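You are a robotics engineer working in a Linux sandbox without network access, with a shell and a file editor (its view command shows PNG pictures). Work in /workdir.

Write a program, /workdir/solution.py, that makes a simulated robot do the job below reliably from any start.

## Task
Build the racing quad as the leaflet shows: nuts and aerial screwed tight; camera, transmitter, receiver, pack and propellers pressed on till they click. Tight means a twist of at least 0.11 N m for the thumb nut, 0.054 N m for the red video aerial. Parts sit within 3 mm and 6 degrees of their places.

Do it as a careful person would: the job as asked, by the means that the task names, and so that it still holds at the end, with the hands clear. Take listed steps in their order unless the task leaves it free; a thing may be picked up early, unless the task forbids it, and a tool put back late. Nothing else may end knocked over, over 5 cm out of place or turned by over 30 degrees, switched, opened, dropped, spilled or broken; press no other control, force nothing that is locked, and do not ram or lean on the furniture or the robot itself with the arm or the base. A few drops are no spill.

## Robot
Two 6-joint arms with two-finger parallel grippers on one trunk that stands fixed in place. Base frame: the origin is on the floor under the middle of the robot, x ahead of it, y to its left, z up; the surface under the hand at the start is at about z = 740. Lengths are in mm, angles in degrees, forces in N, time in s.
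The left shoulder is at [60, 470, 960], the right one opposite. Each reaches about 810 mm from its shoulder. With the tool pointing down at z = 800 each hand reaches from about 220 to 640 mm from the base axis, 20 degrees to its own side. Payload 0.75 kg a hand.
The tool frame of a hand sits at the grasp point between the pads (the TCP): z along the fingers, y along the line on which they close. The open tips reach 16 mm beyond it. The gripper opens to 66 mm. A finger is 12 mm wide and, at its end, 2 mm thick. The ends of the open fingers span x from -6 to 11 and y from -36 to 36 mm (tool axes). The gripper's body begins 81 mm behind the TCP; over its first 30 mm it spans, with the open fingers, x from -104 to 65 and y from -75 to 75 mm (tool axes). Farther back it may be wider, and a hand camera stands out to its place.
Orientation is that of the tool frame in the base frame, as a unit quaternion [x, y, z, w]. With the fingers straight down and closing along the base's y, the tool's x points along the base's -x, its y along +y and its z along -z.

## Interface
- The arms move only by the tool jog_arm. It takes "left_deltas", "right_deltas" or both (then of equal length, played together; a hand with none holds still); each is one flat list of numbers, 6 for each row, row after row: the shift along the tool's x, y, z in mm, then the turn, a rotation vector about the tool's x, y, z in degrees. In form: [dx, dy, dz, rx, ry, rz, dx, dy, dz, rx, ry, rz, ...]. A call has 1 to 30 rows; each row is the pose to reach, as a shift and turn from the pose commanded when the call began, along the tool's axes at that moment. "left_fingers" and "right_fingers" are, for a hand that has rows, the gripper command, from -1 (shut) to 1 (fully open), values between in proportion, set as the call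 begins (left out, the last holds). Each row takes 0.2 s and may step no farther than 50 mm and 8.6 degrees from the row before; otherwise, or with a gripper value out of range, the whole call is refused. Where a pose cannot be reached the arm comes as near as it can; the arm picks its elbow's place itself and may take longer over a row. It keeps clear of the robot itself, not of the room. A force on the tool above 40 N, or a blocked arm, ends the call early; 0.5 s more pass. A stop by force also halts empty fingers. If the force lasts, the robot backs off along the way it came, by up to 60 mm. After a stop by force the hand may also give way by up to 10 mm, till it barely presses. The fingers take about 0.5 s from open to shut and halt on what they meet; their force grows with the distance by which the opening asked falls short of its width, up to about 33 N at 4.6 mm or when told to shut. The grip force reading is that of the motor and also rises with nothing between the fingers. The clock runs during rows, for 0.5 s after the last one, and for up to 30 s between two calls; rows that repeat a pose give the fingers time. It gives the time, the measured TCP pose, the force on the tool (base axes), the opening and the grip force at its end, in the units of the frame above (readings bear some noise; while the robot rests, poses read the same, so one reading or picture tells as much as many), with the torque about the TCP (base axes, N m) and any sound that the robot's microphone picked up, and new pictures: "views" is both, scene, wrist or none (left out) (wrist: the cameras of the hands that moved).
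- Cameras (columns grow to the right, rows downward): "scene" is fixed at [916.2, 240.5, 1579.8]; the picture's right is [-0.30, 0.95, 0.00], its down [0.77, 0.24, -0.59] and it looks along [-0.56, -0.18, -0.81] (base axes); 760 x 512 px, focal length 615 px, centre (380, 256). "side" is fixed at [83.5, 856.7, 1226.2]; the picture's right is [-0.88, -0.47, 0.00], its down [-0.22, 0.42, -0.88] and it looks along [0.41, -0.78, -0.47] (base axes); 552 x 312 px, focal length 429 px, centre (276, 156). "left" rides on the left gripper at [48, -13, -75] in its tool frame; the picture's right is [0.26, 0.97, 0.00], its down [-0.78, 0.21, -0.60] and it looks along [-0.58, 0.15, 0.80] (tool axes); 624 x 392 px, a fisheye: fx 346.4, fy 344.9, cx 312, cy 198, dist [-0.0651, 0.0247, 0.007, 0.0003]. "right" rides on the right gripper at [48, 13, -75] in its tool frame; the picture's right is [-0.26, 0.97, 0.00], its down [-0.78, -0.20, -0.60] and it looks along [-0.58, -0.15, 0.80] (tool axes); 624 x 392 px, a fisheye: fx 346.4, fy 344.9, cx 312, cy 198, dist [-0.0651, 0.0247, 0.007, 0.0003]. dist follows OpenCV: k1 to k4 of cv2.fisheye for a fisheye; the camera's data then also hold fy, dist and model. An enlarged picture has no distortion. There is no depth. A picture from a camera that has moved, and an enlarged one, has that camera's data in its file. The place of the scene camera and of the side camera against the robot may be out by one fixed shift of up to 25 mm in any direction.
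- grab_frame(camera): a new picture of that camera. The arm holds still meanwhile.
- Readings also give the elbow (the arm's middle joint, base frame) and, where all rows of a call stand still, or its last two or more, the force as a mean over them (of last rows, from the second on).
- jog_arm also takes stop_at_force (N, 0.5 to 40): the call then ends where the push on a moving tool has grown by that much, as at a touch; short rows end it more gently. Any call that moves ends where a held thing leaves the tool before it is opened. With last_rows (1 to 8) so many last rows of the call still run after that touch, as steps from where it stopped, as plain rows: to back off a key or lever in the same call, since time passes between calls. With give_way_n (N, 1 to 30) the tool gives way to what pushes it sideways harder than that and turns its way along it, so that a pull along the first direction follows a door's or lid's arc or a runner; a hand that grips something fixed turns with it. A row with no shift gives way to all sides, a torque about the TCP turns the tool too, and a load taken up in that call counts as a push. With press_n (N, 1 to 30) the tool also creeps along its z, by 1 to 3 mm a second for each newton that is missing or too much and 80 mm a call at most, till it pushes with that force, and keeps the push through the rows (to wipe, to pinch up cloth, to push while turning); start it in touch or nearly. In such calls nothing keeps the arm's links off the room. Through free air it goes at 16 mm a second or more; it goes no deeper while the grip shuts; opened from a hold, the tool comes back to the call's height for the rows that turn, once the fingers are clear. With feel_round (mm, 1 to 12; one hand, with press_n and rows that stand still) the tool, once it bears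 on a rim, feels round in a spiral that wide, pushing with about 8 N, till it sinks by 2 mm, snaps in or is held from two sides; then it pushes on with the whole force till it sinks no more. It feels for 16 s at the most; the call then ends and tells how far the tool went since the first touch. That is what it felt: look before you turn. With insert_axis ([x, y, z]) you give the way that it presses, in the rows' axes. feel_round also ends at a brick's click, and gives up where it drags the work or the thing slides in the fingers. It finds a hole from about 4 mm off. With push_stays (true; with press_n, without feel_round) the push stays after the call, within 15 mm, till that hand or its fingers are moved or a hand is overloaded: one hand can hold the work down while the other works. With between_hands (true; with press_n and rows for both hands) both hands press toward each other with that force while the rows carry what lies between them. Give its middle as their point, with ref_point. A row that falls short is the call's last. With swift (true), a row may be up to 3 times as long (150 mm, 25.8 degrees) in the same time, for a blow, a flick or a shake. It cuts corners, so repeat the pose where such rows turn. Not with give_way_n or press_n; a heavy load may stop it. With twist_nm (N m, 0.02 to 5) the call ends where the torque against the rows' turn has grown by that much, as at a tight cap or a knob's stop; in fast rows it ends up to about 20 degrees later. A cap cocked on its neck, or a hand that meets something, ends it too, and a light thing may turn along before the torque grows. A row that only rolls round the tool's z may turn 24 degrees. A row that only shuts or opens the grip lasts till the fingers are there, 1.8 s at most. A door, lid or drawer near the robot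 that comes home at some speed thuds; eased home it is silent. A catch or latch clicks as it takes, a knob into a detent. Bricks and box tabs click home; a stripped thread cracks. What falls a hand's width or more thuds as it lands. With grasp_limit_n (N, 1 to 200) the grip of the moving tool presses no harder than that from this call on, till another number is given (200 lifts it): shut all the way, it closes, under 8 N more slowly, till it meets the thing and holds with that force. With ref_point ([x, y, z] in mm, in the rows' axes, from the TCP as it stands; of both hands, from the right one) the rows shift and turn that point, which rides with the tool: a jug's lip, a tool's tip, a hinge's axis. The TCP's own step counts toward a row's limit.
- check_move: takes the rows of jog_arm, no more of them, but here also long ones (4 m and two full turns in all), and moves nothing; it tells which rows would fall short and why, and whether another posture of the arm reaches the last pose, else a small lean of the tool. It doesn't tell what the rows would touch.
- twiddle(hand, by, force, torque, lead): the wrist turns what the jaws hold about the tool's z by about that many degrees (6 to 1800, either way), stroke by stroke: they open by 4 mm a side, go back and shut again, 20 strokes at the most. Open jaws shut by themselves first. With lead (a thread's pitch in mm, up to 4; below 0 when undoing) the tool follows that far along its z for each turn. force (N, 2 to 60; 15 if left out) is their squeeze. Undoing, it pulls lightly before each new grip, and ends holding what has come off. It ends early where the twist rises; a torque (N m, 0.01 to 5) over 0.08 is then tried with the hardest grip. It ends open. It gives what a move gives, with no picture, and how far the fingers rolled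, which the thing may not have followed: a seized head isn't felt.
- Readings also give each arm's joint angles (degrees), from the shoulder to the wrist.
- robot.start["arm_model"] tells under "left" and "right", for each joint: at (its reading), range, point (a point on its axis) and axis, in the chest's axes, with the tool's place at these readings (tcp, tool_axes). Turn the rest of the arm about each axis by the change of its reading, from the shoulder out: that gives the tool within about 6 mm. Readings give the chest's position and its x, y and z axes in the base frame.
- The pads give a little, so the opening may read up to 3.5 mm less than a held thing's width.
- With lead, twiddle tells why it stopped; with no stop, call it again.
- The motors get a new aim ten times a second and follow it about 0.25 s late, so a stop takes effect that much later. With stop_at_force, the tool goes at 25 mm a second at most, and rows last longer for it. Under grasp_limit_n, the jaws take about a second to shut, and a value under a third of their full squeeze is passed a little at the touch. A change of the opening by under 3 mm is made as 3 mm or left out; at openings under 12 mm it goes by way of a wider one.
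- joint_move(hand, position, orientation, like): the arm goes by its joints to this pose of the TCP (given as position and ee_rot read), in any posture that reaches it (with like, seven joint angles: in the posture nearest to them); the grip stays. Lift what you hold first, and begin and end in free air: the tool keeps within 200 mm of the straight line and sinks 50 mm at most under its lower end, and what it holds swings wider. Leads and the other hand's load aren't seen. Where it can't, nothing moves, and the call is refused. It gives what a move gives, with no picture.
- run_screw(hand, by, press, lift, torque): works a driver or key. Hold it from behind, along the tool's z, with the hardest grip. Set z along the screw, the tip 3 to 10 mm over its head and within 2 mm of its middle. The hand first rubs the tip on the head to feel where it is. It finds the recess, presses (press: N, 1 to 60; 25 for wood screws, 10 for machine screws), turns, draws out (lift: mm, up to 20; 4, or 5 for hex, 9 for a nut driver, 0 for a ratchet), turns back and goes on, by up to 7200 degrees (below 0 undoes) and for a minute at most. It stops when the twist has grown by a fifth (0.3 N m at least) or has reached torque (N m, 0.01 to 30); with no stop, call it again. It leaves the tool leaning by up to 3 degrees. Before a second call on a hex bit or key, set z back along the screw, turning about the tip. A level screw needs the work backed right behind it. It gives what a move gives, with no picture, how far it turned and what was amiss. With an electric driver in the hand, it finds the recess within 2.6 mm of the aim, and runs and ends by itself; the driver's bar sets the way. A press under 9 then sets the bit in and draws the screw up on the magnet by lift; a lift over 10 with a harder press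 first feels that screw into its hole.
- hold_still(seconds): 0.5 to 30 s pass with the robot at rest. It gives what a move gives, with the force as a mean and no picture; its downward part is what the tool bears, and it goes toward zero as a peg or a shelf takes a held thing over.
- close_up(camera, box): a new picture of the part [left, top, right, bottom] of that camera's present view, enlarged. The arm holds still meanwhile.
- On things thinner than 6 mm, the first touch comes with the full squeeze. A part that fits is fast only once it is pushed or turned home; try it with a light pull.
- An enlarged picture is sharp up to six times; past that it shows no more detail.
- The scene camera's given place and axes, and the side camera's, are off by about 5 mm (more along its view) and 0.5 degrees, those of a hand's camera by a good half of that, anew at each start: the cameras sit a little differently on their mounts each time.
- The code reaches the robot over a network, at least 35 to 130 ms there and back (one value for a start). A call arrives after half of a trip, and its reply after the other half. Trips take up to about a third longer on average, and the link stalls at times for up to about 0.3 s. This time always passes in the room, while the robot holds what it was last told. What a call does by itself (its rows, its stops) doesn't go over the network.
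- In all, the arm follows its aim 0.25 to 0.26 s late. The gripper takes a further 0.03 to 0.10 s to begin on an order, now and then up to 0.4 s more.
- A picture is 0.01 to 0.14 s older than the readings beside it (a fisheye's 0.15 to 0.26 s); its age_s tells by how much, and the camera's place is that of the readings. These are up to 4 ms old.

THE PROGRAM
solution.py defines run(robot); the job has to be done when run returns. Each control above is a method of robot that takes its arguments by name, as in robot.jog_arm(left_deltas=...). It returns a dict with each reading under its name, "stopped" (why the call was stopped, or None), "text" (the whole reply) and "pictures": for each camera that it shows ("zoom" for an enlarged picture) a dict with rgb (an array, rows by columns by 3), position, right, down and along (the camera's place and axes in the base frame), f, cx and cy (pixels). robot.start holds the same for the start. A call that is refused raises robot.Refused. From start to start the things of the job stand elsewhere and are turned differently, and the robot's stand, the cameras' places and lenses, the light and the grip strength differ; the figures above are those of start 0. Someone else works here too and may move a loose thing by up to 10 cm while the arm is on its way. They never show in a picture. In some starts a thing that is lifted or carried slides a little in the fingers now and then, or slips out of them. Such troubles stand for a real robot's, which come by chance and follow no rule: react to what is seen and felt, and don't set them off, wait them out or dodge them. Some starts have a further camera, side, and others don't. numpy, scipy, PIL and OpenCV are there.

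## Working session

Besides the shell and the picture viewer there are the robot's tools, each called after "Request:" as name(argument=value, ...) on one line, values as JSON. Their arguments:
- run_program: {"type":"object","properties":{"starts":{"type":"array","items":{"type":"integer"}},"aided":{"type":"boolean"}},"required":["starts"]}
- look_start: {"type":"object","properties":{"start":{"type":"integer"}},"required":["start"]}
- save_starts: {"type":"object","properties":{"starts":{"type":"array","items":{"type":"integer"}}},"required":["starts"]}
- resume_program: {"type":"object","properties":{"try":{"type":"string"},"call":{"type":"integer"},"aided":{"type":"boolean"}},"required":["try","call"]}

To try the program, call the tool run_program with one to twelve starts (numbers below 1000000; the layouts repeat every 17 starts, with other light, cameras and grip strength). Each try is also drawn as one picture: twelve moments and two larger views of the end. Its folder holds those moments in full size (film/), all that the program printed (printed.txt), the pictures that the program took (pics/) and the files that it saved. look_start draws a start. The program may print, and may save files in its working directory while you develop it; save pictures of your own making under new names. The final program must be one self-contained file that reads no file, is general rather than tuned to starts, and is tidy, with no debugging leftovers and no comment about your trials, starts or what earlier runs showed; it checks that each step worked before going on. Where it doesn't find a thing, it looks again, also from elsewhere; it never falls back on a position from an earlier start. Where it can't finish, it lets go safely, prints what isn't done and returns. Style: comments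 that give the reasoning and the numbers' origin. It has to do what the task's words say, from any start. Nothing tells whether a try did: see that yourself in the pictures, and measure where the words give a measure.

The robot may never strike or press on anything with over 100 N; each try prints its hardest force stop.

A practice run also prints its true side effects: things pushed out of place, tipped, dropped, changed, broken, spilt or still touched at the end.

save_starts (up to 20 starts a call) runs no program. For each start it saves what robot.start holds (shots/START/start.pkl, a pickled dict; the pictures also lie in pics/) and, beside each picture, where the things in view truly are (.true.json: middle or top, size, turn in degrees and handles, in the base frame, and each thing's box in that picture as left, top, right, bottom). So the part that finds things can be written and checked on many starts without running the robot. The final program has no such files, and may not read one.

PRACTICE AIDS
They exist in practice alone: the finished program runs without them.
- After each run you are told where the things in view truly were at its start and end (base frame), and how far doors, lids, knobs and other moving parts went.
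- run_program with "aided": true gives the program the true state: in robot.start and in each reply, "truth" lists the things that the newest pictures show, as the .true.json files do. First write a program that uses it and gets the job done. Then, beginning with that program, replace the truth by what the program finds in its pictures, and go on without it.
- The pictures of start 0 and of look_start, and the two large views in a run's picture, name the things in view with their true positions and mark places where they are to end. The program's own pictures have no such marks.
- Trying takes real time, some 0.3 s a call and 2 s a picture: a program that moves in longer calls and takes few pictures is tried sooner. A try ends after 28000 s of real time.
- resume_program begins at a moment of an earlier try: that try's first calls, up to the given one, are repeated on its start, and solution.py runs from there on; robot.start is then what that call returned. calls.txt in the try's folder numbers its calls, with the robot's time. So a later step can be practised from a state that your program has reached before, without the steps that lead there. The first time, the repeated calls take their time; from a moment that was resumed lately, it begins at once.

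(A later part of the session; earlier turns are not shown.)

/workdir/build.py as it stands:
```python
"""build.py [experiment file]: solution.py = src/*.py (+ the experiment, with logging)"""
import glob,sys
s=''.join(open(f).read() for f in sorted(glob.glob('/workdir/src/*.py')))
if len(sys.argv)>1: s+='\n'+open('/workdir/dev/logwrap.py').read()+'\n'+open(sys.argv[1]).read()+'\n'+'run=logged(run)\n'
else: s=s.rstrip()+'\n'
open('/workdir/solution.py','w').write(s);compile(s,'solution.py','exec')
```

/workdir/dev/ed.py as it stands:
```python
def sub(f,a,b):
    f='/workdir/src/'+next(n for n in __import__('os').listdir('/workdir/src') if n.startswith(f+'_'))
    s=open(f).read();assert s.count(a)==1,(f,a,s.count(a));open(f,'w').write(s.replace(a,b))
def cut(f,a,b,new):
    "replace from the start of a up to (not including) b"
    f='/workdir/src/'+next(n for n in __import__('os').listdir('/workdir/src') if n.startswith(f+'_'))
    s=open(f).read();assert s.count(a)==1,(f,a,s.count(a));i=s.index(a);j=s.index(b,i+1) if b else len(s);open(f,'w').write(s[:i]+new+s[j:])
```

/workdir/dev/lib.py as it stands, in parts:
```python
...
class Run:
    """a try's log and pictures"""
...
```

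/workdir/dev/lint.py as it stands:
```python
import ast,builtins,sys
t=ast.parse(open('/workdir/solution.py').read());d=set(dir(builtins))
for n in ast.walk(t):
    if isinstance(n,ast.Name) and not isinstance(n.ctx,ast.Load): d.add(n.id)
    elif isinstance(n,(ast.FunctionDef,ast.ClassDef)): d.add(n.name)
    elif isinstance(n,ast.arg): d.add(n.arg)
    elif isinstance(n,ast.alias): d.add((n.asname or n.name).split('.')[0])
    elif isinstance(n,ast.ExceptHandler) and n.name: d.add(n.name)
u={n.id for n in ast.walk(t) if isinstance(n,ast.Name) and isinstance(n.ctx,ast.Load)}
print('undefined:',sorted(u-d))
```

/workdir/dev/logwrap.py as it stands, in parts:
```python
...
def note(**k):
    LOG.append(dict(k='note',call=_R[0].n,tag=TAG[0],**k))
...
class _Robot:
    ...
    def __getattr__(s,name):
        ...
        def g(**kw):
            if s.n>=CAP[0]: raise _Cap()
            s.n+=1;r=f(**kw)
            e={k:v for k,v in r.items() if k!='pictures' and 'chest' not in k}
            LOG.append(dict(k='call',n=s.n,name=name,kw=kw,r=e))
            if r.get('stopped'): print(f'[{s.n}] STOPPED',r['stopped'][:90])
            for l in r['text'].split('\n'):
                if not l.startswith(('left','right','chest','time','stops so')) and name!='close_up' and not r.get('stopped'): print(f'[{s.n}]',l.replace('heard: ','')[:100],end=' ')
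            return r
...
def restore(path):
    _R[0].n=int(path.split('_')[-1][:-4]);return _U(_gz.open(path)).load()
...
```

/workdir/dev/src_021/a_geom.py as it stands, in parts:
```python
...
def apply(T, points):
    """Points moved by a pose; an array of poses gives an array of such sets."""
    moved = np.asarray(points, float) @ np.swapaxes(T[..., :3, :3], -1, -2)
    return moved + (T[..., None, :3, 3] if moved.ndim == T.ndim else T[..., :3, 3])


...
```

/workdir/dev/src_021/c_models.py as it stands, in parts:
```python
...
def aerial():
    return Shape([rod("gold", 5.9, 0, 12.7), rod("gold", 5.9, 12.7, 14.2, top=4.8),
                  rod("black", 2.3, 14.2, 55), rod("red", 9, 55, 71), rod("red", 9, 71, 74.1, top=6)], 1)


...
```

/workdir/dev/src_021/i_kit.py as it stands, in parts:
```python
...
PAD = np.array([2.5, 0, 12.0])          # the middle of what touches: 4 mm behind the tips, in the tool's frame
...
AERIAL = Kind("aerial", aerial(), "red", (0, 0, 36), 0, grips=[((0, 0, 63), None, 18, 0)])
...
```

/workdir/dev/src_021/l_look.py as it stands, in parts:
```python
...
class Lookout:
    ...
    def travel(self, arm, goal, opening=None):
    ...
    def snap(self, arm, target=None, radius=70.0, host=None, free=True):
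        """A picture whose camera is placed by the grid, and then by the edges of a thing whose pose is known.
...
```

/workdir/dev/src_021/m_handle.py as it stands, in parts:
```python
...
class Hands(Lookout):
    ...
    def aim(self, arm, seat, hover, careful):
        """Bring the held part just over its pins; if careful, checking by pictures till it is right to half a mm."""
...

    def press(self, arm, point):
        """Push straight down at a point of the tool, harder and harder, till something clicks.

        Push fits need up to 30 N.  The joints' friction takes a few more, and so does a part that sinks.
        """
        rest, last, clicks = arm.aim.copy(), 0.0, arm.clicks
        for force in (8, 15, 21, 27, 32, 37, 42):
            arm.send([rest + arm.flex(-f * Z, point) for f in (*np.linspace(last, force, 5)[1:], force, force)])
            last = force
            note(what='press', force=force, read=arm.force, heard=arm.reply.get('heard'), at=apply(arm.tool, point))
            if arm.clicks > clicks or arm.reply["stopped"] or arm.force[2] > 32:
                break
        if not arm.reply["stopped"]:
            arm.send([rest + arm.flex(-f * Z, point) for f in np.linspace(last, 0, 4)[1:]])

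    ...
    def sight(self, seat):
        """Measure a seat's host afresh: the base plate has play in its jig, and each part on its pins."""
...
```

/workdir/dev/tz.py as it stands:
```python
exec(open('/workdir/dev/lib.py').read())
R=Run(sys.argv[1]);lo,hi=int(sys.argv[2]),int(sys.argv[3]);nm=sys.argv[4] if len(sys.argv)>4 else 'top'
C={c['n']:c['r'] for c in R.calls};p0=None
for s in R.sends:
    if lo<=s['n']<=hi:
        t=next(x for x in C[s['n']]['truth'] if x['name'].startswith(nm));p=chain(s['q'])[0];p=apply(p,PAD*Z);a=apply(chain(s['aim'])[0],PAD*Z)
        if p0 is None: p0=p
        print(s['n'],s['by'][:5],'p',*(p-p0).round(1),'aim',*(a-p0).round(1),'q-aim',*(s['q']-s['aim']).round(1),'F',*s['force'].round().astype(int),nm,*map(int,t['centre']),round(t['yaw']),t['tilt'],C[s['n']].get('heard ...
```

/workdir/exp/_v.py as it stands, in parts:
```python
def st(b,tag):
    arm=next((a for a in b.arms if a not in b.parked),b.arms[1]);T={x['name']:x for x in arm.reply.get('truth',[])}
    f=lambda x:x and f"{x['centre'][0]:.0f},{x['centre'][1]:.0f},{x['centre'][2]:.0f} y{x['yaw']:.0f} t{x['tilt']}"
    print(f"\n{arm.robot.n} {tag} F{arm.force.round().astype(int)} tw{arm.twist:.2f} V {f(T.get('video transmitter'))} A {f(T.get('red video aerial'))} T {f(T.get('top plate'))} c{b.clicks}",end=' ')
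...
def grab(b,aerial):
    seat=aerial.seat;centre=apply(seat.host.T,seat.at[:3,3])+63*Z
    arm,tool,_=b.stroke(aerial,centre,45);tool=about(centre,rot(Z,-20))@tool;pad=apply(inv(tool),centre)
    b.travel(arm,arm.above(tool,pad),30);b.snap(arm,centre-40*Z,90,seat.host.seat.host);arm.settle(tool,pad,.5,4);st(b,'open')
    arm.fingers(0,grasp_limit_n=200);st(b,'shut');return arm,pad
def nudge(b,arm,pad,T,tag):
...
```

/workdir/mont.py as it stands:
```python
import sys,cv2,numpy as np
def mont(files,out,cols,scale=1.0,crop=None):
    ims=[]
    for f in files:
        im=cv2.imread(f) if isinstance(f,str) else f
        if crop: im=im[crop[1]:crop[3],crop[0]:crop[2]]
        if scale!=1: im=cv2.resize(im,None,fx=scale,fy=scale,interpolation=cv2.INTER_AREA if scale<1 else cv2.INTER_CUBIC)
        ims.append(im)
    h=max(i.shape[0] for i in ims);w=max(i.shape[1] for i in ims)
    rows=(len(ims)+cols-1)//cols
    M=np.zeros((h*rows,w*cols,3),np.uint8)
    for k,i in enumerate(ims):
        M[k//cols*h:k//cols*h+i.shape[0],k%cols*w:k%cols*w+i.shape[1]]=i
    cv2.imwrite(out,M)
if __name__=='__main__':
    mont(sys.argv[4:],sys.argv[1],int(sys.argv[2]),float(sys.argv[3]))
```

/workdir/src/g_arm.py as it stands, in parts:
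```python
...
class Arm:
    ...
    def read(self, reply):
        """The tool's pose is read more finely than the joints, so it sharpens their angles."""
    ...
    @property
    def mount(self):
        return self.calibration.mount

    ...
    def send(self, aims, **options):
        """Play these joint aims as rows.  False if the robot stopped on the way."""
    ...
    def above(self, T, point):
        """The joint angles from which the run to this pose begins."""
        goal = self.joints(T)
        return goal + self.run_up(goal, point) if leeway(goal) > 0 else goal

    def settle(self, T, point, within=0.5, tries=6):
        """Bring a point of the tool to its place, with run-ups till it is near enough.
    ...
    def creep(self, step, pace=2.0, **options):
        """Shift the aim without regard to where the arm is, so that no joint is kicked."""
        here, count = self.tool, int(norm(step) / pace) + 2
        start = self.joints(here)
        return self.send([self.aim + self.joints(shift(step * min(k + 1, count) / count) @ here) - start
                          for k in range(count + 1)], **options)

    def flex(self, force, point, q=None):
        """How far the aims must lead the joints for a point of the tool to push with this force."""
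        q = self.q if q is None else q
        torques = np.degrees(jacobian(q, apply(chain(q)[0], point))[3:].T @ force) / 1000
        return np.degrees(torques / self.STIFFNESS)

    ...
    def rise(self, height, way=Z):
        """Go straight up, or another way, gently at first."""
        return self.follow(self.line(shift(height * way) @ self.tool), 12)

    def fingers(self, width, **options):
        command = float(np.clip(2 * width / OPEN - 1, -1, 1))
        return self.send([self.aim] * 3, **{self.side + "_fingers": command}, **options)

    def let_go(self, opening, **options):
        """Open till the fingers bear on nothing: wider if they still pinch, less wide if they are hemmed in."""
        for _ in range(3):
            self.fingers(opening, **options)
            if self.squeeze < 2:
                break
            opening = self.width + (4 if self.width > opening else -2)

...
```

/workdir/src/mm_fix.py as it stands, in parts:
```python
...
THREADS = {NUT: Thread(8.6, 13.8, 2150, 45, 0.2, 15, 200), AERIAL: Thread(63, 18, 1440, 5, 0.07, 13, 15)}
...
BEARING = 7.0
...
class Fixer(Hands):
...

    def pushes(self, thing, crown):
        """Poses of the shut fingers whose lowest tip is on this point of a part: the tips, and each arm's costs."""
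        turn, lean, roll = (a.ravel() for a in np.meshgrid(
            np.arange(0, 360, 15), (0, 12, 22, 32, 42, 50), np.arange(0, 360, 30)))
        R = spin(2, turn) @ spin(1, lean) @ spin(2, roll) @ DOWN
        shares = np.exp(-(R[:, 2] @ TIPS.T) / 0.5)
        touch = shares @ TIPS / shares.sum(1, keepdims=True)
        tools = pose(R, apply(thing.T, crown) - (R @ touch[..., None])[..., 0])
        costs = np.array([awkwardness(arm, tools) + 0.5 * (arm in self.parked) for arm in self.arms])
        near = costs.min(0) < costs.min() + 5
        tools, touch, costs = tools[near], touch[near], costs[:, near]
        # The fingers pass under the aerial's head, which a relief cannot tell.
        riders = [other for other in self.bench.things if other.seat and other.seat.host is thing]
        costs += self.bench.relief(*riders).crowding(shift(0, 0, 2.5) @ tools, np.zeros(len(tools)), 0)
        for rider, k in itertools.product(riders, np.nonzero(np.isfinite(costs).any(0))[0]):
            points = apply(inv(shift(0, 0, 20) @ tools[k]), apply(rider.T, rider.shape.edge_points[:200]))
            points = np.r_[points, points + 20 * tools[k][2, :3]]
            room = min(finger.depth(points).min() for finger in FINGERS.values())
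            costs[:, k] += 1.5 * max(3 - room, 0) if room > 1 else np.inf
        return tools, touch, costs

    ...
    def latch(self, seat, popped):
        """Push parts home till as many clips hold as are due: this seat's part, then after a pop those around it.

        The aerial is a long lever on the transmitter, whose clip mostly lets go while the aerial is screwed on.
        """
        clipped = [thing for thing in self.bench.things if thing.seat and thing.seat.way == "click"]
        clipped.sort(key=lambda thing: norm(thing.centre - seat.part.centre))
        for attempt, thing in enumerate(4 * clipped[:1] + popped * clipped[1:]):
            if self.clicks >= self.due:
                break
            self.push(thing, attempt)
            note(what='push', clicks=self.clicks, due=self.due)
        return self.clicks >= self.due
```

```bash
cd /workdir && head -c 1500 runs/024_start12/printed.txt; echo; cat runs/022_start16/printed.txt | head -5; python3 - <<'EOF'
import subprocess
open('/workdir/dev/t_v.py','w').write('''exec(open('/workdir/dev/lib.py').read())
R=Run(sys.argv[1]);lo,hi=int(sys.argv[2]),int(sys.argv[3])
S={s['n']:s for s in R.sends};last=None
for c in R.calls:
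    r=c['r']
    if not lo<=c['n']<=hi or c['n'] not in S: continue
    s=S[c['n']];T={x['name']:x for x in r.get('truth',[])}
    v=T.get('video transmitter');a=T.get('red video aerial')
    f=lambda x: x and f"{x['centre'][0]:.0f},{x['centre'][1]:.0f},{x['centre'][2]:.0f} y{x['yaw']:.0f} t{x['tilt']}"
    key=(f(v),)
    if key!=last or r.get('heard') or s['by']=='press': print(c['n'],s['by'][:5],f"w{s['width']:.0f}",'F',*s['force'].round().astype(int),'V',f(v),'A',f(a),r.get('heard') or '')
    last=key
''')
EOF
python3 - <<'EOF'
exec(open('/workdir/dev/lib.py').read())
for nm in ('022_start16','022_start9'):
    R=Run(nm);print(nm,[n['call'] for n in R.notes if n['what']=='press' and n['tag']=='aerial'])
EOF
```

```text
309 start F[0 0 1] tw0.01 V 552,-54,771 y-93 t0 A 556,-54,813 y-154 t0 T 480,-50,793 y-92 t0 c0 
316 open F[0 1 0] tw0.02 V 552,-54,771 y-93 t0 A 556,-54,813 y-154 t0 T 480,-50,793 y-92 t0 c0 
317 shut F[1 1 6] tw-0.01 V 552,-53,772 y-93 t0 A 556,-53,813 y-154 t1 T 480,-50,793 y-92 t0 c0 
318 up F[ 0  0 -2] tw0.05 V 552,-53,775 y-93 t1 A 556,-53,817 y-154 t1 T 480,-50,793 y-92 t0 c0 
319 down F[ 4  3 -1] tw-0.04 V 552,-54,774 y-93 t0 A 556,-53,816 y-154 t0 T 480,-50,793 y-92 t0 c0 
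321 free F[ 0 -1 -1] tw0.01 V 552,-54,773 y-93 t0 A 556,-54,815 y-154 t0 T 480,-50,793 y-92 t0 c0 
327 before press, at [ 5.6 -8.5 15.5] F[-3 -2  5] tw-0.01 V 552,-53,773 y-93 t1 A 556,-54,814 y-154 t1 T 480,-50,793 y-92 t0 c0 
329 press8 F[-3 -2 12] tw-0.01 V 552,-54,773 y-93 t6 A 557,-59,814 y-154 t6 T 480,-51,793 y-92 t0 c0 
330 press15 F[ 1 -1 17] tw-0.05 V 552,-54,772 y-93 t6 A 557,-59,814 y-154 t6 T 481,-51,794 y-92 t1 c0 
331 press21 F[ 2 -1 21] tw-0.04 V 553,-54,772 y-93 t7 A 558,-59,814 y-154 t7 T 481,-51,795 y-92 t2 c0 
332 press27 F[ 2  0 26] tw-0.10 V 553,-54,772 y-93 t7 A 558,-59,814 y-154 t7 T 481,-51,795 y-92 t2 c0 
333 press32 F[ 2  0 30] tw-0.11 V 553,-54,772 y-93 t7 A 559,-59,814 y-154 t7 T 482,-51,796 y-92 t3 c0 
334 eased F[ 0 -2  9] tw-0.06 V 553,-54,773 y-93 t6 A 558,-58,814 y-154 t6 T 481,-51,795 y-92 t2 c0 
341 before press, at [ 4.6 -9.  15.5] F[-1 -1  2] tw0.02 V 552,-53,773 y-92 t1 A 557,-53,814 y-153 t1 T 480,-51,794 y-92 t1 c0 
343 press8 F[-4 -4 11] tw-0.04 V 553,-54,
layout 16
[177] snap transmitt OK True 180
[241] pop aerial OK True 332
[376] STOPPED stopped in row 5 (left hand): the force on the tool passed its limit at 40 N (the readings
[378] stops so far: 1, the hardest at 40 N [379] stops so far: 1, the hardest at 40 N [381] stops so far: 1, the hardest at 40 N [383] stops so far: 1, the hardest at 40 N [385] stops so far: 1, the hardest at 40 N [387] stops so far: 1, the hardest at 40 N [388] stops so far: 1, the hardest at 40 N [389] stops so far: 1, the hardest at 40 N [390] stops so far: 1, the hardest at 40 N [391] stops so far: 1, the hardest at 40 N [393] stops so far: 1, the hardest at 40 N [395] stops so far: 1, the hardest at 40 N [397] stops so far: 1, the hardest at 40 N [399] stops so far: 1, the hardest at 40 N [400] stops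 so far: 1, the hardest at 40 N [401] stops so far: 1, the hardest at 40 N [402] stops so far: 1, the hardest at 40 N [403] stops so far: 1, the hardest at 40 N [404] stops so far: 1, the hardest at 40 N [406] stops so far: 1, the hardest at 40 N [407] stops so far: 1, the hardest at 40 N [408] stops so far: 1, the hardest at 40 N [409] stops so far: 1, the hardest at 40 N [410] stops so far: 1, the hardest at 40 N [411] stops so far: 1, the hardest at 40 N [413] stops so far: 1, the hardest at 40 N [414] stops so far: 1, the hardest at 40 N [415] stops so far: 1, the hardest at 40 N [416] stops so far: 1, the hardest at 40 N [417] stops so far: 1, the hardest at 40 N [418] stops so far: 1, the hardest at 40 N [420] stops so far: 1, the hardest at 40 N [421] stops so far: 1, the hardest at 40 N [422] stops so far: 1, the hardest at 40 N [423] stops so far: 1, the hardest at 40 N [424] stops so far: 1, the hardest at 40 N [426] stops so far: 1, the hardest at 40 N [428] stops so far: 1, the hardest at 40 N [429] stops so far: 1, the hardest at 40 N [430] stops so far: 1, the hardest at 40 N [431] stops so far: 1, the hardest at 40 N [433] stops so far: 1, the hardest at 40 N [434] stops so far: 1, the hardest at 40 N [435] stops so far: 1, the hardest at 40 N [436] stops so far: 1, the hardest at 40 N [438] stops so far: 1, the hardest at 40 N [439] stops so far: 1, the hardest at 40 N [440] stops so far: 1, the hardest at 40 N [441] stops so far: 1, the hardest at 40 N [442] stops so far: 1, the hardest at 40 N [443] stops so far: 1, the hardest at 40 N [445] stops so far: 1, the hardest at 40 N [446] stops so far: 1, the hardest at 40 N [447] stops so far: 1, the hardest at 40 N [448] stops so far: 1, the hardest at 40 N [449] stops so far: 1, the hardest at 40 N [450]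 stops so far: 1, the hardest at 40 N [451] stops so far: 1, the hardest at 40 N [452] stops so far: 1, the hardest at 40 N [453] stops so far: 1, the hardest at 40 N [455] stops so far: 1, the hardest at 40 N [457] stops so far: 1, the hardest at 40 N [458] stops so far: 1, the hardest at 40 N [459] stops so far: 1, the hardest at 40 N [460] stops so far: 1, the hardest at 40 N [461] stops so far: 1, the hardest at 40 N [462] stops so far: 1, the hardest at 40 N [464] stops so far: 1, the hardest at 40 N [466] stops so far: 1, the hardest at 40 N [468] stops so far: 1, the hardest at 40 N [470] stops so far: 1, the hardest at 40 N [471] stops so far: 1, the hardest at 40 N [472] stops so far: 1, the hardest at 40 N [474] stops so far: 1, the hardest at 40 N [476] stops so far: 1, the hardest at 40 N [478] stops so far: 1, the hardest at 40 N [480] stops so far: 1, the hardest at 40 N [482] stops so far: 1, the hardest at 40 N [484] stops so far: 1, the hardest at 40 N [486] stops so far: 1, the hardest at 40 N top plate OK True 487
022_start16 [324, 325, 326, 327, 328, 329, 330]
022_start9 [425, 426, 427, 428, 429, 430]
```

```bash
cd /workdir && python3 dev/t_v.py 022_start16 305 334; echo; python3 dev/t_v.py 022_start9 405 434; grep -o "\[[0-9]*\] \(pop\|snap\)" runs/022_start9/printed.txt | tr '\n' ' '; grep -n "stops so" dev/logwrap.py | cut -c1-80
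```

```text
305 swing w17 F 4 -3 -2 V 551,50,774 y-92 t2 A 556,49,815 y-141 t2 
306 swing w17 F -3 2 0 V 550,49,775 y-93 t1 A 555,48,816 y-156 t1 
307 swing w17 F -5 3 1 V 549,46,774 y-95 t1 A 553,46,816 y-169 t1 
308 finge w27 F -4 3 0 V 549,47,773 y-94 t1 A 554,47,815 y-168 t1 
310 finge w17 F -1 1 3 V 549,47,773 y-93 t2 A 554,47,814 y-167 t2 
311 swing w17 F 6 -5 0 V 549,47,773 y-95 t2 A 554,47,814 y-173 t2 
312 finge w27 F 1 -1 -1 V 549,46,773 y-94 t1 A 554,46,814 y-171 t1 
313 swing w27 F -4 4 1 V 549,46,773 y-93 t1 A 554,46,814 y-170 t1 
314 finge w17 F -2 2 0 V 549,47,773 y-93 t2 A 554,48,815 y-171 t2 
315 swing w17 F 5 -6 -1 V 549,47,773 y-95 t2 A 553,47,815 y-173 t2 
316 finge w27 F 3 -3 -1 V 549,46,773 y-94 t1 A 554,46,815 y-171 t1 
324 press w0 F 0 1 9 V 549,46,773 y-94 t2 A 555,47,814 y-171 t2 
325 press w0 F 1 0 16 V 549,47,772 y-93 t4 A 555,49,814 y-171 t4 
326 press w0 F 2 -1 21 V 549,47,772 y-93 t4 A 555,49,813 y-171 t4 
327 press w0 F -2 3 23 V 549,47,772 y-93 t4 A 555,50,813 y-171 t5 
328 press w0 F 2 1 26 V 550,48,772 y-92 t9 A 559,53,813 y-170 t9 
329 press w0 F 8 0 30 V 552,48,773 y-91 t17 A 563,58,812 y-170 t17 
330 press w0 F 9 3 28 V 555,53,776 y-85 t31 A 570,71,810 y-171 t31 
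331 press w0 F -3 2 3 V 547,45,773 y-92 t3 A 553,45,814 y-169 t3 
332 follo w0 F 2 -2 -1 V 546,47,774 y-92 t2 A 551,48,815 y-169 t2 

405 swing w17 F -3 -3 0 V 601,-51,775 y-92 t1 A 605,-51,817 y39 t1 
406 swing w17 F -3 -4 1 V 601,-51,774 y-93 t1 A 605,-51,816 y25 t1 
408 finge w27 F -1 -1 0 V 602,-51,773 y-91 t0 A 606,-52,815 y17 t0 
411 swing w17 F 4 1 -2 V 602,-52,773 y-93 t1 A 605,-52,815 y7 t1 
412 finge w27 F 2 1 -2 V 602,-52,773 y-93 t0 A 606,-52,815 y7 t0 
415 swing w17 F 6 3 -1 V 602,-53,773 y-94 t1 A 605,-53,815 y5 t1 
416 finge w27 F 3 2 -2 V 602,-53,773 y-94 t0 A 606,-54,815 y6 t0 
425 press w0 F -1 -1 11 V 602,-53,773 y-94 t1 A 606,-53,814 y6 t1 
426 press w0 F -1 0 16 V 602,-53,772 y-94 t3 A 604,-51,814 y6 t3 
427 press w0 F -3 -2 20 V 601,-53,772 y-94 t3 A 604,-52,814 y6 t3 
428 press w0 F 1 0 26 V 602,-53,771 y-94 t0 A 606,-54,813 y6 t0 
429 press w0 F 2 1 31 V 602,-53,771 y-94 t0 A 606,-54,813 y6 t0 
430 press w0 F 1 1 35 V 602,-53,771 y-94 t0 A 606,-54,813 y6 t0 
431 press w0 F 2 1 5 V 602,-53,772 y-94 t0 A 606,-53,813 y6 t0 
432 follo w0 F 1 0 -1 V 602,-53,771 y-94 t0 A 606,-54,813 y6 t0 
[149] snap [260] snap [304] pop [305] snap [314] pop 20:                if not l.startswith(('left','right','chest','time','stops so'
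```

```bash
cd /workdir && cat > /tmp/p.py <<'EOF'
exec(open('/workdir/dev/ed.py').read())
cut('m','    def press(self','    def mount(self','''    def press(self, arm, point, most=32, kept=0):
        """Push straight down at a point of the tool, harder and harder, till something clicks; then ease off.

        Push fits need up to 30 N.  The joints' friction takes a few more, and so does a part that sinks.
        """
        rest, last, clicks = arm.aim.copy(), 0.0, arm.clicks
        for force in (8, 15, 21, 27, 32, 37, 42):
            arm.send([rest + arm.flex(-f * Z, point) for f in (*np.linspace(last, force, 5)[1:], force, force)])
            last = force
            note(what='press', force=force, read=arm.force, heard=arm.reply.get('heard'), at=apply(arm.tool, point))
            if arm.clicks > clicks or arm.reply["stopped"] or arm.force[2] > most:
                break
        if not arm.reply["stopped"]:
            arm.send([rest + arm.flex(-f * Z, point) for f in np.linspace(last, kept, 4)[1:]])

''')
sub('mm','''    def pushes(self''','''    def bed(self, aerial):
        """Press the aerial down by its head, and let go while still bearing on it."""
        thread = THREADS[AERIAL]
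        centre = apply(aerial.T, thread.height * Z)
        arm, tool, stroke = self.stroke(aerial, centre, 0)
        if stroke >= 0 and self.travel(arm, arm.above(tool, PAD), thread.width + 9):
            self.snap(arm, centre, 60, aerial.seat.host)
            if arm.settle(tool, PAD, 0.6, 4):
                arm.fingers(0)
                self.press(arm, PAD, 23, BEARING)
                arm.let_go(thread.width + 9)
            arm.rise(40)

    def riders(self, thing):
        return [other for other in self.bench.things if other.seat and other.seat.host is thing]

    def pushes(self''')
sub('mm','''        riders = [other for other in self.bench.things if other.seat and other.seat.host is thing]
''','''        riders = self.riders(thing)
''')
sub('mm','''is screwed on.
        """''','''is screwed on.
        Only a push on the aerial is central enough to bed it again, and only one on its own top makes it click.
        """''')
sub('mm','''            if self.clicks >= self.due:
                break
            self.push(thing, attempt)
            note(what='push', clicks=self.clicks, due=self.due)
''','''            for aerial in self.riders(thing) * (self.clicks < self.due):
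                self.bed(aerial)
            if self.clicks < self.due:
                self.push(thing, attempt)
                note(what='push', clicks=self.clicks, due=self.due)
''')
EOF
python3 /tmp/p.py; sed -i "s/'time','stops so'))/'time','stops so')) and 'stops so far' not in l/" dev/logwrap.py; cat > exp/v2.py <<'EOF'
def run(robot):
    b,seats=restore('/workdir/runs/022_start12/ckpt_304.pkl');aerial,vtx=seats[15].part,seats[6].part
    b.sight(seats[6]);b.due=b.clicks+1
    _b,_p=b.bed,b.push
    def bed(*a): _b(*a);st(b,'bed')
    def push(*a): _p(*a);st(b,'push')
    b.bed,b.push=bed,push
    for k in range(4):
        arm,pad=grab(b,aerial);arm.rise(4+k%2);arm.send([arm.aim]*2);arm.rise(-2.5-k%2);arm.let_go(30);arm.rise(35);st(b,'free')
        if not b.latch(seats[15],False): break
EOF
sed -i "s/st(b,'open')/0/;s/;st(b,'shut')//" exp/vt_lib.py; cat exp/direct.py exp/vt_lib.py exp/v2.py > exp/_v.py; python3 build.py exp/_v.py && python3 dev/lint.py
```

```text
undefined: []
```

Request:
resume_program(try="022_start12", call=304, aided=true)

```text
start 12: the program ran to its end; ended at 1006 s after 121 calls; force stops 0; side effects: none; picture: runs/025_start12/film.png
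truly, at the start (base frame, mm): motor arm middle [318.0, 193.0, 756.0], turned -91.0 degrees; motor arm middle [494.0, 131.0, 765.0], turned 30.0 degrees; motor arm middle [446.0, 246.0, 768.0], turned -90.0 degrees; motor arm middle [488.0, 246.0, 768.0], turned -90.0 degrees; speed controller middle [367.0, 29.0, 753.0], turned 113.0 degrees; flight controller middle [601.0, 109.0, 753.0], turned 167.0 degrees; top plate middle [570.0, 254.0, 763.0], turned 0.0 degrees; nose camera middle [568.0, 48.0, 758.0], turned 77.0 degrees; video transmitter middle [306.0, -87.0, 752.0], turned -97.0 degrees; thumb nut middle [403.0, -248.0, 754.0], turned 43.0 degrees; thumb nut middle [368.0, -92.0, 754.0], turned 8.0 degrees; thumb nut middle [613.0, -187.0, 754.0], turned -142.0 degrees; thumb nut middle [604.0, -133.0, 754.0], turned -54.0 degrees; satellite receiver middle [539.0, -131.0, 755.0], turned -166.0 degrees; yellow race pack middle [471.0, -181.0, 762.0], turned -137.0 degrees; red video aerial middle [560.0, -320.0, 786.0], turned -90.0 degrees
truly, at the end (base frame, mm): motor arm middle [318.0, 193.0, 756.0], turned -91.0 degrees; motor arm middle [494.0, 131.0, 765.0], turned 30.0 degrees; motor arm middle [446.0, 246.0, 768.0], turned -90.0 degrees; motor arm middle [488.0, 246.0, 768.0], turned -90.0 degrees; speed controller middle [367.0, 29.0, 753.0], turned 113.0 degrees; flight controller middle [601.0, 109.0, 753.0], turned 167.0 degrees; top plate middle [477.0, -50.0, 795.0], turned -92.0 degrees; nose camera middle [567.0, 48.0, 758.0], turned 77.0 degrees; video transmitter middle [548.0, -64.0, 772.0], turned 69.0 degrees; thumb nut middle [403.0, -248.0, 754.0], turned 43.0 degrees; thumb nut middle [368.0, -92.0, 754.0], turned 8.0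 degrees; thumb nut middle [613.0, -187.0, 754.0], turned -142.0 degrees; thumb nut middle [604.0, -133.0, 754.0], turned -54.0 degrees; satellite receiver middle [534.0, -134.0, 755.0], turned -179.0 degrees; yellow race pack middle [471.0, -181.0, 762.0], turned -137.0 degrees; red video aerial middle [554.0, -105.0, 765.0], turned 175.0 degrees

318 free F[ 1  2 -1] tw0.05 V 551,-62,770 y-59 t89 A 554,-104,771 y179 t89 T 480,-50,793 y-92 t0 c0 
333 bed F[ 0  0 -1] tw-0.04 V 551,-62,770 y-60 t89 A 554,-104,771 y179 t89 T 480,-50,793 y-92 t0 c0 
342 push F[ 5  2 -1] tw-0.01 V 552,-59,770 y-22 t90 A 555,-101,771 y179 t90 T 480,-50,793 y-92 t0 c0 
357 bed F[ 0  0 -1] tw0.00 V 552,-60,770 y-20 t90 A 555,-101,771 y179 t90 T 479,-51,793 y-92 t0 c0 
375 push F[ 4  2 -2] tw0.03 V 550,-60,773 y53 t101 A 557,-100,765 y175 t101 T 478,-51,795 y-92 t2 c0 
392 bed F[ 0  0 -2] tw0.01 V 549,-60,773 y55 t101 A 557,-101,765 y177 t101 T 477,-50,795 y-92 t2 c0 
401 push F[ 5  2 -1] tw0.02 V 549,-63,772 y66 t101 A 554,-104,765 y175 t101 T 478,-50,795 y-92 t2 c0 
416 bed F[ 1  0 -1] tw-0.01 V 548,-64,772 y65 t101 A 554,-104,765 y175 t101 T 477,-50,795 y-92 t2 c0 
425 push F[ 5  3 -2] tw0.01 V 548,-64,772 y69 t101 A 554,-105,765 y175 t101 T 477,-50,795 y-92 t2 c0 cpu 7 MB 206
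```

```bash
cd /workdir && python3 dev/tz.py 025_start12 309 319 video | cut -c1-130; python3 dev/tz.py 024_start12 312 321 video | cut -c1-130
```

```text
310 follo p 0.0 0.0 0.0 aim 2.7 3.2 28.3 q-aim -0.1 2.5 -0.2 0.1 0.5 -0.3 F 2 2 -1 video 552 -54 771 -93 0 
312 settl p 0.3 0.7 -30.7 aim 2.0 2.6 -24.3 q-aim 0.0 0.3 0.5 -0.1 0.0 0.4 F 0 0 2 video 552 -54 771 -93 0 
313 finge p 0.7 1.0 -30.9 aim 1.5 2.7 -24.3 q-aim -0.0 0.4 0.3 -0.1 -0.1 0.1 F 1 1 4 video 552 -53 772 -93 0 
314 follo p 2.2 2.5 -22.2 aim 5.2 5.9 5.1 q-aim -0.0 2.5 -0.4 0.0 0.5 -0.0 F -1 -1 -1 video 553 -52 780 -93 0 
315 run p 2.3 2.7 -21.8 aim 5.2 5.9 5.1 q-aim -0.0 2.5 -0.4 0.0 0.5 -0.0 F 0 0 -1 video 554 -52 781 -93 0 
316 follo p 2.2 2.5 -21.0 aim 5.9 6.5 5.5 q-aim -0.0 2.4 -0.3 0.0 0.8 -0.1 F -1 -1 -2 video 553 -52 781 -93 0 
317 finge p 3.0 3.0 -22.6 aim 5.9 6.5 5.5 q-aim -0.1 2.3 0.2 0.0 -0.1 -0.1 F 4 3 -1 video 553 -53 778 -95 4 
318 follo p 3.2 3.7 13.0 aim 6.2 6.8 44.6 q-aim -0.0 2.4 0.7 0.0 -0.1 0.0 F 1 2 -1 video 551 -62 770 -59 89 
312 settl p 0.0 0.0 0.0 aim 2.0 2.1 10.6 q-aim -0.0 0.8 0.2 -0.0 0.1 0.4 F 1 2 1 video 552 -54 771 -93 0 
313 follo p -0.2 -0.8 35.4 aim 4.6 2.1 67.1 q-aim 0.2 2.6 0.2 -0.2 0.5 -0.1 F 1 0 0 video 552 -54 771 -93 0 
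314 settl p 1.0 -1.1 -2.6 aim 2.1 2.1 10.6 q-aim -0.2 1.0 0.2 0.0 -0.0 0.2 F 2 2 0 video 552 -54 771 -93 0 
315 follo p -0.9 -0.1 37.2 aim 4.6 2.1 67.0 q-aim 0.2 2.3 0.5 -0.2 0.3 -0.2 F 0 0 -2 video 552 -54 771 -93 0 
316 settl p 0.3 0.3 5.4 aim 2.1 2.1 10.6 q-aim -0.1 0.4 0.0 0.2 0.5 0.1 F 0 1 0 video 552 -54 771 -93 0 
317 finge p 1.3 0.6 5.0 aim 2.0 2.2 11.0 q-aim -0.1 0.4 0.2 0.1 -0.0 -0.1 F 1 1 6 video 552 -53 772 -93 0 
318 follo p 0.5 0.6 8.8 aim 5.7 5.5 41.0 q-aim -0.0 2.3 0.8 0.0 0.0 -0.0 F 0 0 -2 video 552 -53 775 -93 1 
319 follo p 0.8 0.4 7.9 aim 4.3 4.2 34.1 q-aim -0.1 2.2 0.1 0.1 0.2 -0.0 F 4 3 -1 video 552 -54 774 -93 0 
320 finge p 0.7 0.6 8.2 aim 4.3 4.2 34.1 q-aim -0.0 2.2 0.1 -0.1 0.2 0.2 F 2 2 -1 video 552 -54 773 -93 0 
321 follo p 0.6 1.1 45.8 aim 4.4 4.2 75.1 q-aim 0.0 2.1 0.8 -0.1 0.0 0.3 F 0 -1 -1 video 552 -54 773 -93 0 
```

```bash
cd /workdir && cat > exp/v2.py <<'EOF'
def run(robot):
    b,seats=restore('/workdir/runs/022_start12/ckpt_304.pkl');aerial,vtx=seats[15].part,seats[6].part
    b.sight(seats[6]);b.due=b.clicks+1
    _b,_p=b.bed,b.push
    def bed(*a): _b(*a);st(b,'bed')
    def push(*a): _p(*a);st(b,'push')
    b.bed,b.push=bed,push
    for k in range(3):
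        arm,pad=grab(b,aerial)
        for d in (6,-12,6): arm.creep(d*(Y if k%2 else X),3)
        arm.let_go(30);arm.rise(35);st(b,'free')
        v=next(x for x in arm.reply['truth'] if x['name'].startswith('video'))
        if v['tilt']>20 or not b.latch(seats[15],False): break
EOF
cat exp/direct.py exp/vt_lib.py exp/v2.py > exp/_v.py; python3 build.py exp/_v.py && python3 dev/lint.py
```

```text
undefined: []
```

Request:
resume_program(try="022_start12", call=304, aided=true)

```text
start 12: the program ran to its end; ended at 962 s after 103 calls; force stops 0; side effects: none; picture: runs/026_start12/film.png
truly, at the start (base frame, mm): motor arm middle [318.0, 193.0, 756.0], turned -91.0 degrees; motor arm middle [494.0, 131.0, 765.0], turned 30.0 degrees; motor arm middle [446.0, 246.0, 768.0], turned -90.0 degrees; motor arm middle [488.0, 246.0, 768.0], turned -90.0 degrees; speed controller middle [367.0, 29.0, 753.0], turned 113.0 degrees; flight controller middle [601.0, 109.0, 753.0], turned 167.0 degrees; top plate middle [570.0, 254.0, 763.0], turned 0.0 degrees; nose camera middle [568.0, 48.0, 758.0], turned 77.0 degrees; video transmitter middle [306.0, -87.0, 752.0], turned -97.0 degrees; thumb nut middle [403.0, -248.0, 754.0], turned 43.0 degrees; thumb nut middle [368.0, -92.0, 754.0], turned 8.0 degrees; thumb nut middle [613.0, -187.0, 754.0], turned -142.0 degrees; thumb nut middle [604.0, -133.0, 754.0], turned -54.0 degrees; satellite receiver middle [539.0, -131.0, 755.0], turned -166.0 degrees; yellow race pack middle [471.0, -181.0, 762.0], turned -137.0 degrees; red video aerial middle [560.0, -320.0, 786.0], turned -90.0 degrees
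truly, at the end (base frame, mm): motor arm middle [318.0, 193.0, 756.0], turned -91.0 degrees; motor arm middle [494.0, 131.0, 765.0], turned 30.0 degrees; motor arm middle [446.0, 246.0, 768.0], turned -90.0 degrees; motor arm middle [488.0, 246.0, 768.0], turned -90.0 degrees; speed controller middle [367.0, 29.0, 753.0], turned 113.0 degrees; flight controller middle [601.0, 109.0, 753.0], turned 168.0 degrees; top plate middle [480.0, -51.0, 793.0], turned -91.0 degrees; nose camera middle [567.0, 48.0, 758.0], turned 77.0 degrees; video transmitter middle [551.0, -52.0, 772.0], turned -91.0 degrees; thumb nut middle [403.0, -248.0, 754.0], turned 43.0 degrees; thumb nut middle [368.0, -92.0, 754.0], turned 8.0 degrees; thumb nut middle [613.0, -187.0, 754.0], turned -142.0 degrees; thumb nut middle [604.0, -133.0, 754.0], turned -54.0 degrees; satellite receiver middle [539.0, -131.0, 755.0], turned -166.0 degrees; yellow race pack middle [471.0, -181.0, 762.0], turned -137.0 degrees; red video aerial middle [555.0, -52.0, 813.0], turned -152.0 degrees

320 free F[ 0  0 -2] tw-0.02 V 552,-54,771 y-93 t0 A 556,-54,813 y-154 t0 T 480,-50,793 y-92 t0 c0 
336 bed F[ 0  0 -2] tw-0.01 V 552,-54,771 y-93 t0 A 556,-54,813 y-154 t0 T 480,-50,793 y-92 t0 c0 
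353 push F[ 4  3 -2] tw0.03 V 552,-53,773 y-92 t1 A 557,-53,814 y-153 t1 T 480,-51,794 y-92 t1 c0 
370 bed F[ 0  0 -1] tw-0.00 V 552,-53,771 y-92 t0 A 556,-53,813 y-153 t0 T 480,-50,793 y-92 t0 c0 [379] snap 
381 push F[ 4  2 -2] tw-0.03 V 552,-52,772 y-91 t0 A 556,-53,813 y-152 t0 T 480,-51,793 y-92 t0 c1 [394] pop [395] snap 
396 free F[ 1  0 -2] tw0.01 V 552,-52,772 y-91 t0 A 556,-53,813 y-152 t0 T 480,-51,793 y-92 t0 c1 [404] pop [406] snap 
407 free F[ 0  0 -2] tw0.04 V 551,-52,772 y-91 t0 A 555,-52,813 y-152 t0 T 480,-51,793 y-91 t0 c1 cpu 5 MB 196
```

```bash
cd /workdir && cat > dev/t_x.py <<'EOF'
exec(open('/workdir/dev/lib.py').read())
R=Run(sys.argv[1]);lo,hi=int(sys.argv[2]),int(sys.argv[3])
S={s['n']:s for s in R.sends};p0=None
for c in R.calls:
    r=c['r']
    if not lo<=c['n']<=hi or c['n'] not in S: continue
    s=S[c['n']];T={x['name']:x for x in r.get('truth',[])}
    v=T.get('video transmitter');a=T.get('red video aerial');t=T.get('top plate')
    f=lambda x: x and f"{x['centre'][0]:.0f},{x['centre'][1]:.0f},{x['centre'][2]:.0f} t{x['tilt']}"
    p=apply(s['tool'],(2.5,0,16))
    print(c['n'],s['by'][:5],f"w{s['width']:.0f}",'tip',*p.round(1),'F',*s['force'].round().astype(int),'V',f(v),'A',f(a),'T',f(t),r.get('heard') or '')
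EOF
python3 dev/t_x.py 026_start12 340 353;echo; python3 dev/t_x.py 026_start12 374 381;echo; python3 dev/t_x.py 023_start12 313 319
```

```text
340 finge w0 tip 554.2 -83.8 804.7 F -3 -1 1 V 552,-54,771 t0 A 556,-54,813 t0 T 480,-50,793 t0 
341 follo w0 tip 555.0 -51.8 812.5 F -4 -3 1 V 552,-54,771 t0 A 556,-54,813 t0 T 480,-50,793 t0 
342 settl w0 tip 558.5 -50.4 777.4 F 1 0 2 V 552,-53,773 t0 A 556,-53,815 t0 T 480,-50,793 t0 
343 follo w0 tip 555.6 -52.1 810.7 F 0 0 -2 V 552,-53,773 t0 A 556,-53,815 t0 T 480,-50,793 t0 
344 settl w0 tip 556.3 -51.1 775.7 F -2 -1 1 V 552,-53,773 t0 A 556,-53,815 t0 T 480,-50,793 t0 
345 creep w0 tip 556.6 -51.2 774.2 F -3 -3 4 V 552,-53,773 t1 A 557,-53,814 t1 T 480,-50,793 t0 
346 press w0 tip 557.8 -51.7 772.9 F -1 -2 11 V 552,-54,773 t6 A 557,-58,814 t6 T 480,-51,793 t0 
347 press w0 tip 558.2 -51.6 772.4 F 1 -2 17 V 553,-54,773 t6 A 557,-59,814 t6 T 481,-51,794 t1 
348 press w0 tip 558.1 -51.6 772.3 F -2 -2 21 V 553,-54,773 t7 A 558,-59,814 t7 T 481,-51,795 t1 
349 press w0 tip 558.3 -51.7 772.1 F -2 -2 24 V 553,-54,773 t7 A 558,-59,814 t7 T 481,-51,795 t2 
350 press w0 tip 558.6 -51.6 771.8 F 0 -1 30 V 553,-54,772 t7 A 559,-59,814 t7 T 482,-51,796 t3 
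351 press w0 tip 558.6 -51.6 771.7 F 2 -1 34 V 553,-54,772 t7 A 559,-59,814 t7 T 482,-51,796 t3 
352 press w0 tip 557.7 -51.4 772.5 F -2 -2 9 V 552,-54,773 t6 A 558,-58,814 t6 T 481,-51,795 t1 
353 follo w0 tip 557.7 -83.0 804.2 F 4 3 -2 V 552,-53,773 t1 A 557,-53,814 t1 T 480,-51,794 t1 

374 finge w0 tip 555.3 -84.8 805.8 F -2 -1 1 V 552,-53,771 t0 A 556,-53,813 t0 T 480,-50,793 t0 
375 follo w0 tip 555.4 -52.5 813.5 F -4 -3 0 V 552,-53,771 t0 A 556,-53,813 t0 T 480,-50,793 t0 
376 settl w0 tip 556.6 -50.8 776.8 F 0 0 0 V 552,-53,771 t0 A 556,-53,813 t0 T 480,-50,793 t0 
377 creep w0 tip 557.0 -50.8 772.9 F -2 -1 3 V 552,-52,771 t0 A 556,-53,813 t0 T 480,-50,793 t0 
378 press w0 tip 557.7 -50.6 772.3 F -1 -1 11 V 552,-52,771 t1 A 557,-53,813 t1 T 480,-50,794 t1 
379 press w0 tip 558.2 -50.7 771.9 F 0 -2 17 V 553,-52,771 t2 A 558,-53,813 t2 T 481,-50,795 t1 snap
380 press w0 tip 557.9 -50.5 772.5 F -1 -2 8 V 553,-52,771 t1 A 558,-52,813 t1 T 481,-50,795 t1 
381 follo w0 tip 558.9 -80.7 804.7 F 4 2 -2 V 552,-52,772 t0 A 556,-53,813 t0 T 480,-51,793 t0 

313 follo w0 tip 562.1 -55.2 776.7 F -4 -2 0 V 552,-54,771 t0 A 556,-54,813 t0 T 480,-50,793 t0 
314 creep w0 tip 563.5 -53.3 773.3 F -4 -2 2 V 552,-53,771 t0 A 556,-54,813 t0 T 480,-50,793 t0 
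316 press w0 tip 564.2 -52.7 772.7 F -3 -3 10 V 552,-53,771 t0 A 556,-53,813 t0 T 480,-50,793 t0 
317 press w0 tip 564.6 -52.8 772.4 F -1 -1 15 V 552,-53,771 t1 A 557,-53,813 t1 T 480,-51,794 t1 snap
318 press w0 tip 564.7 -52.1 773.2 F -1 0 5 V 552,-53,772 t1 A 557,-53,813 t1 T 480,-50,794 t1 
319 follo w0 tip 561.2 -72.0 807.2 F 5 2 -1 V 552,-53,772 t0 A 556,-53,813 t0 T 480,-50,793 t0 
```

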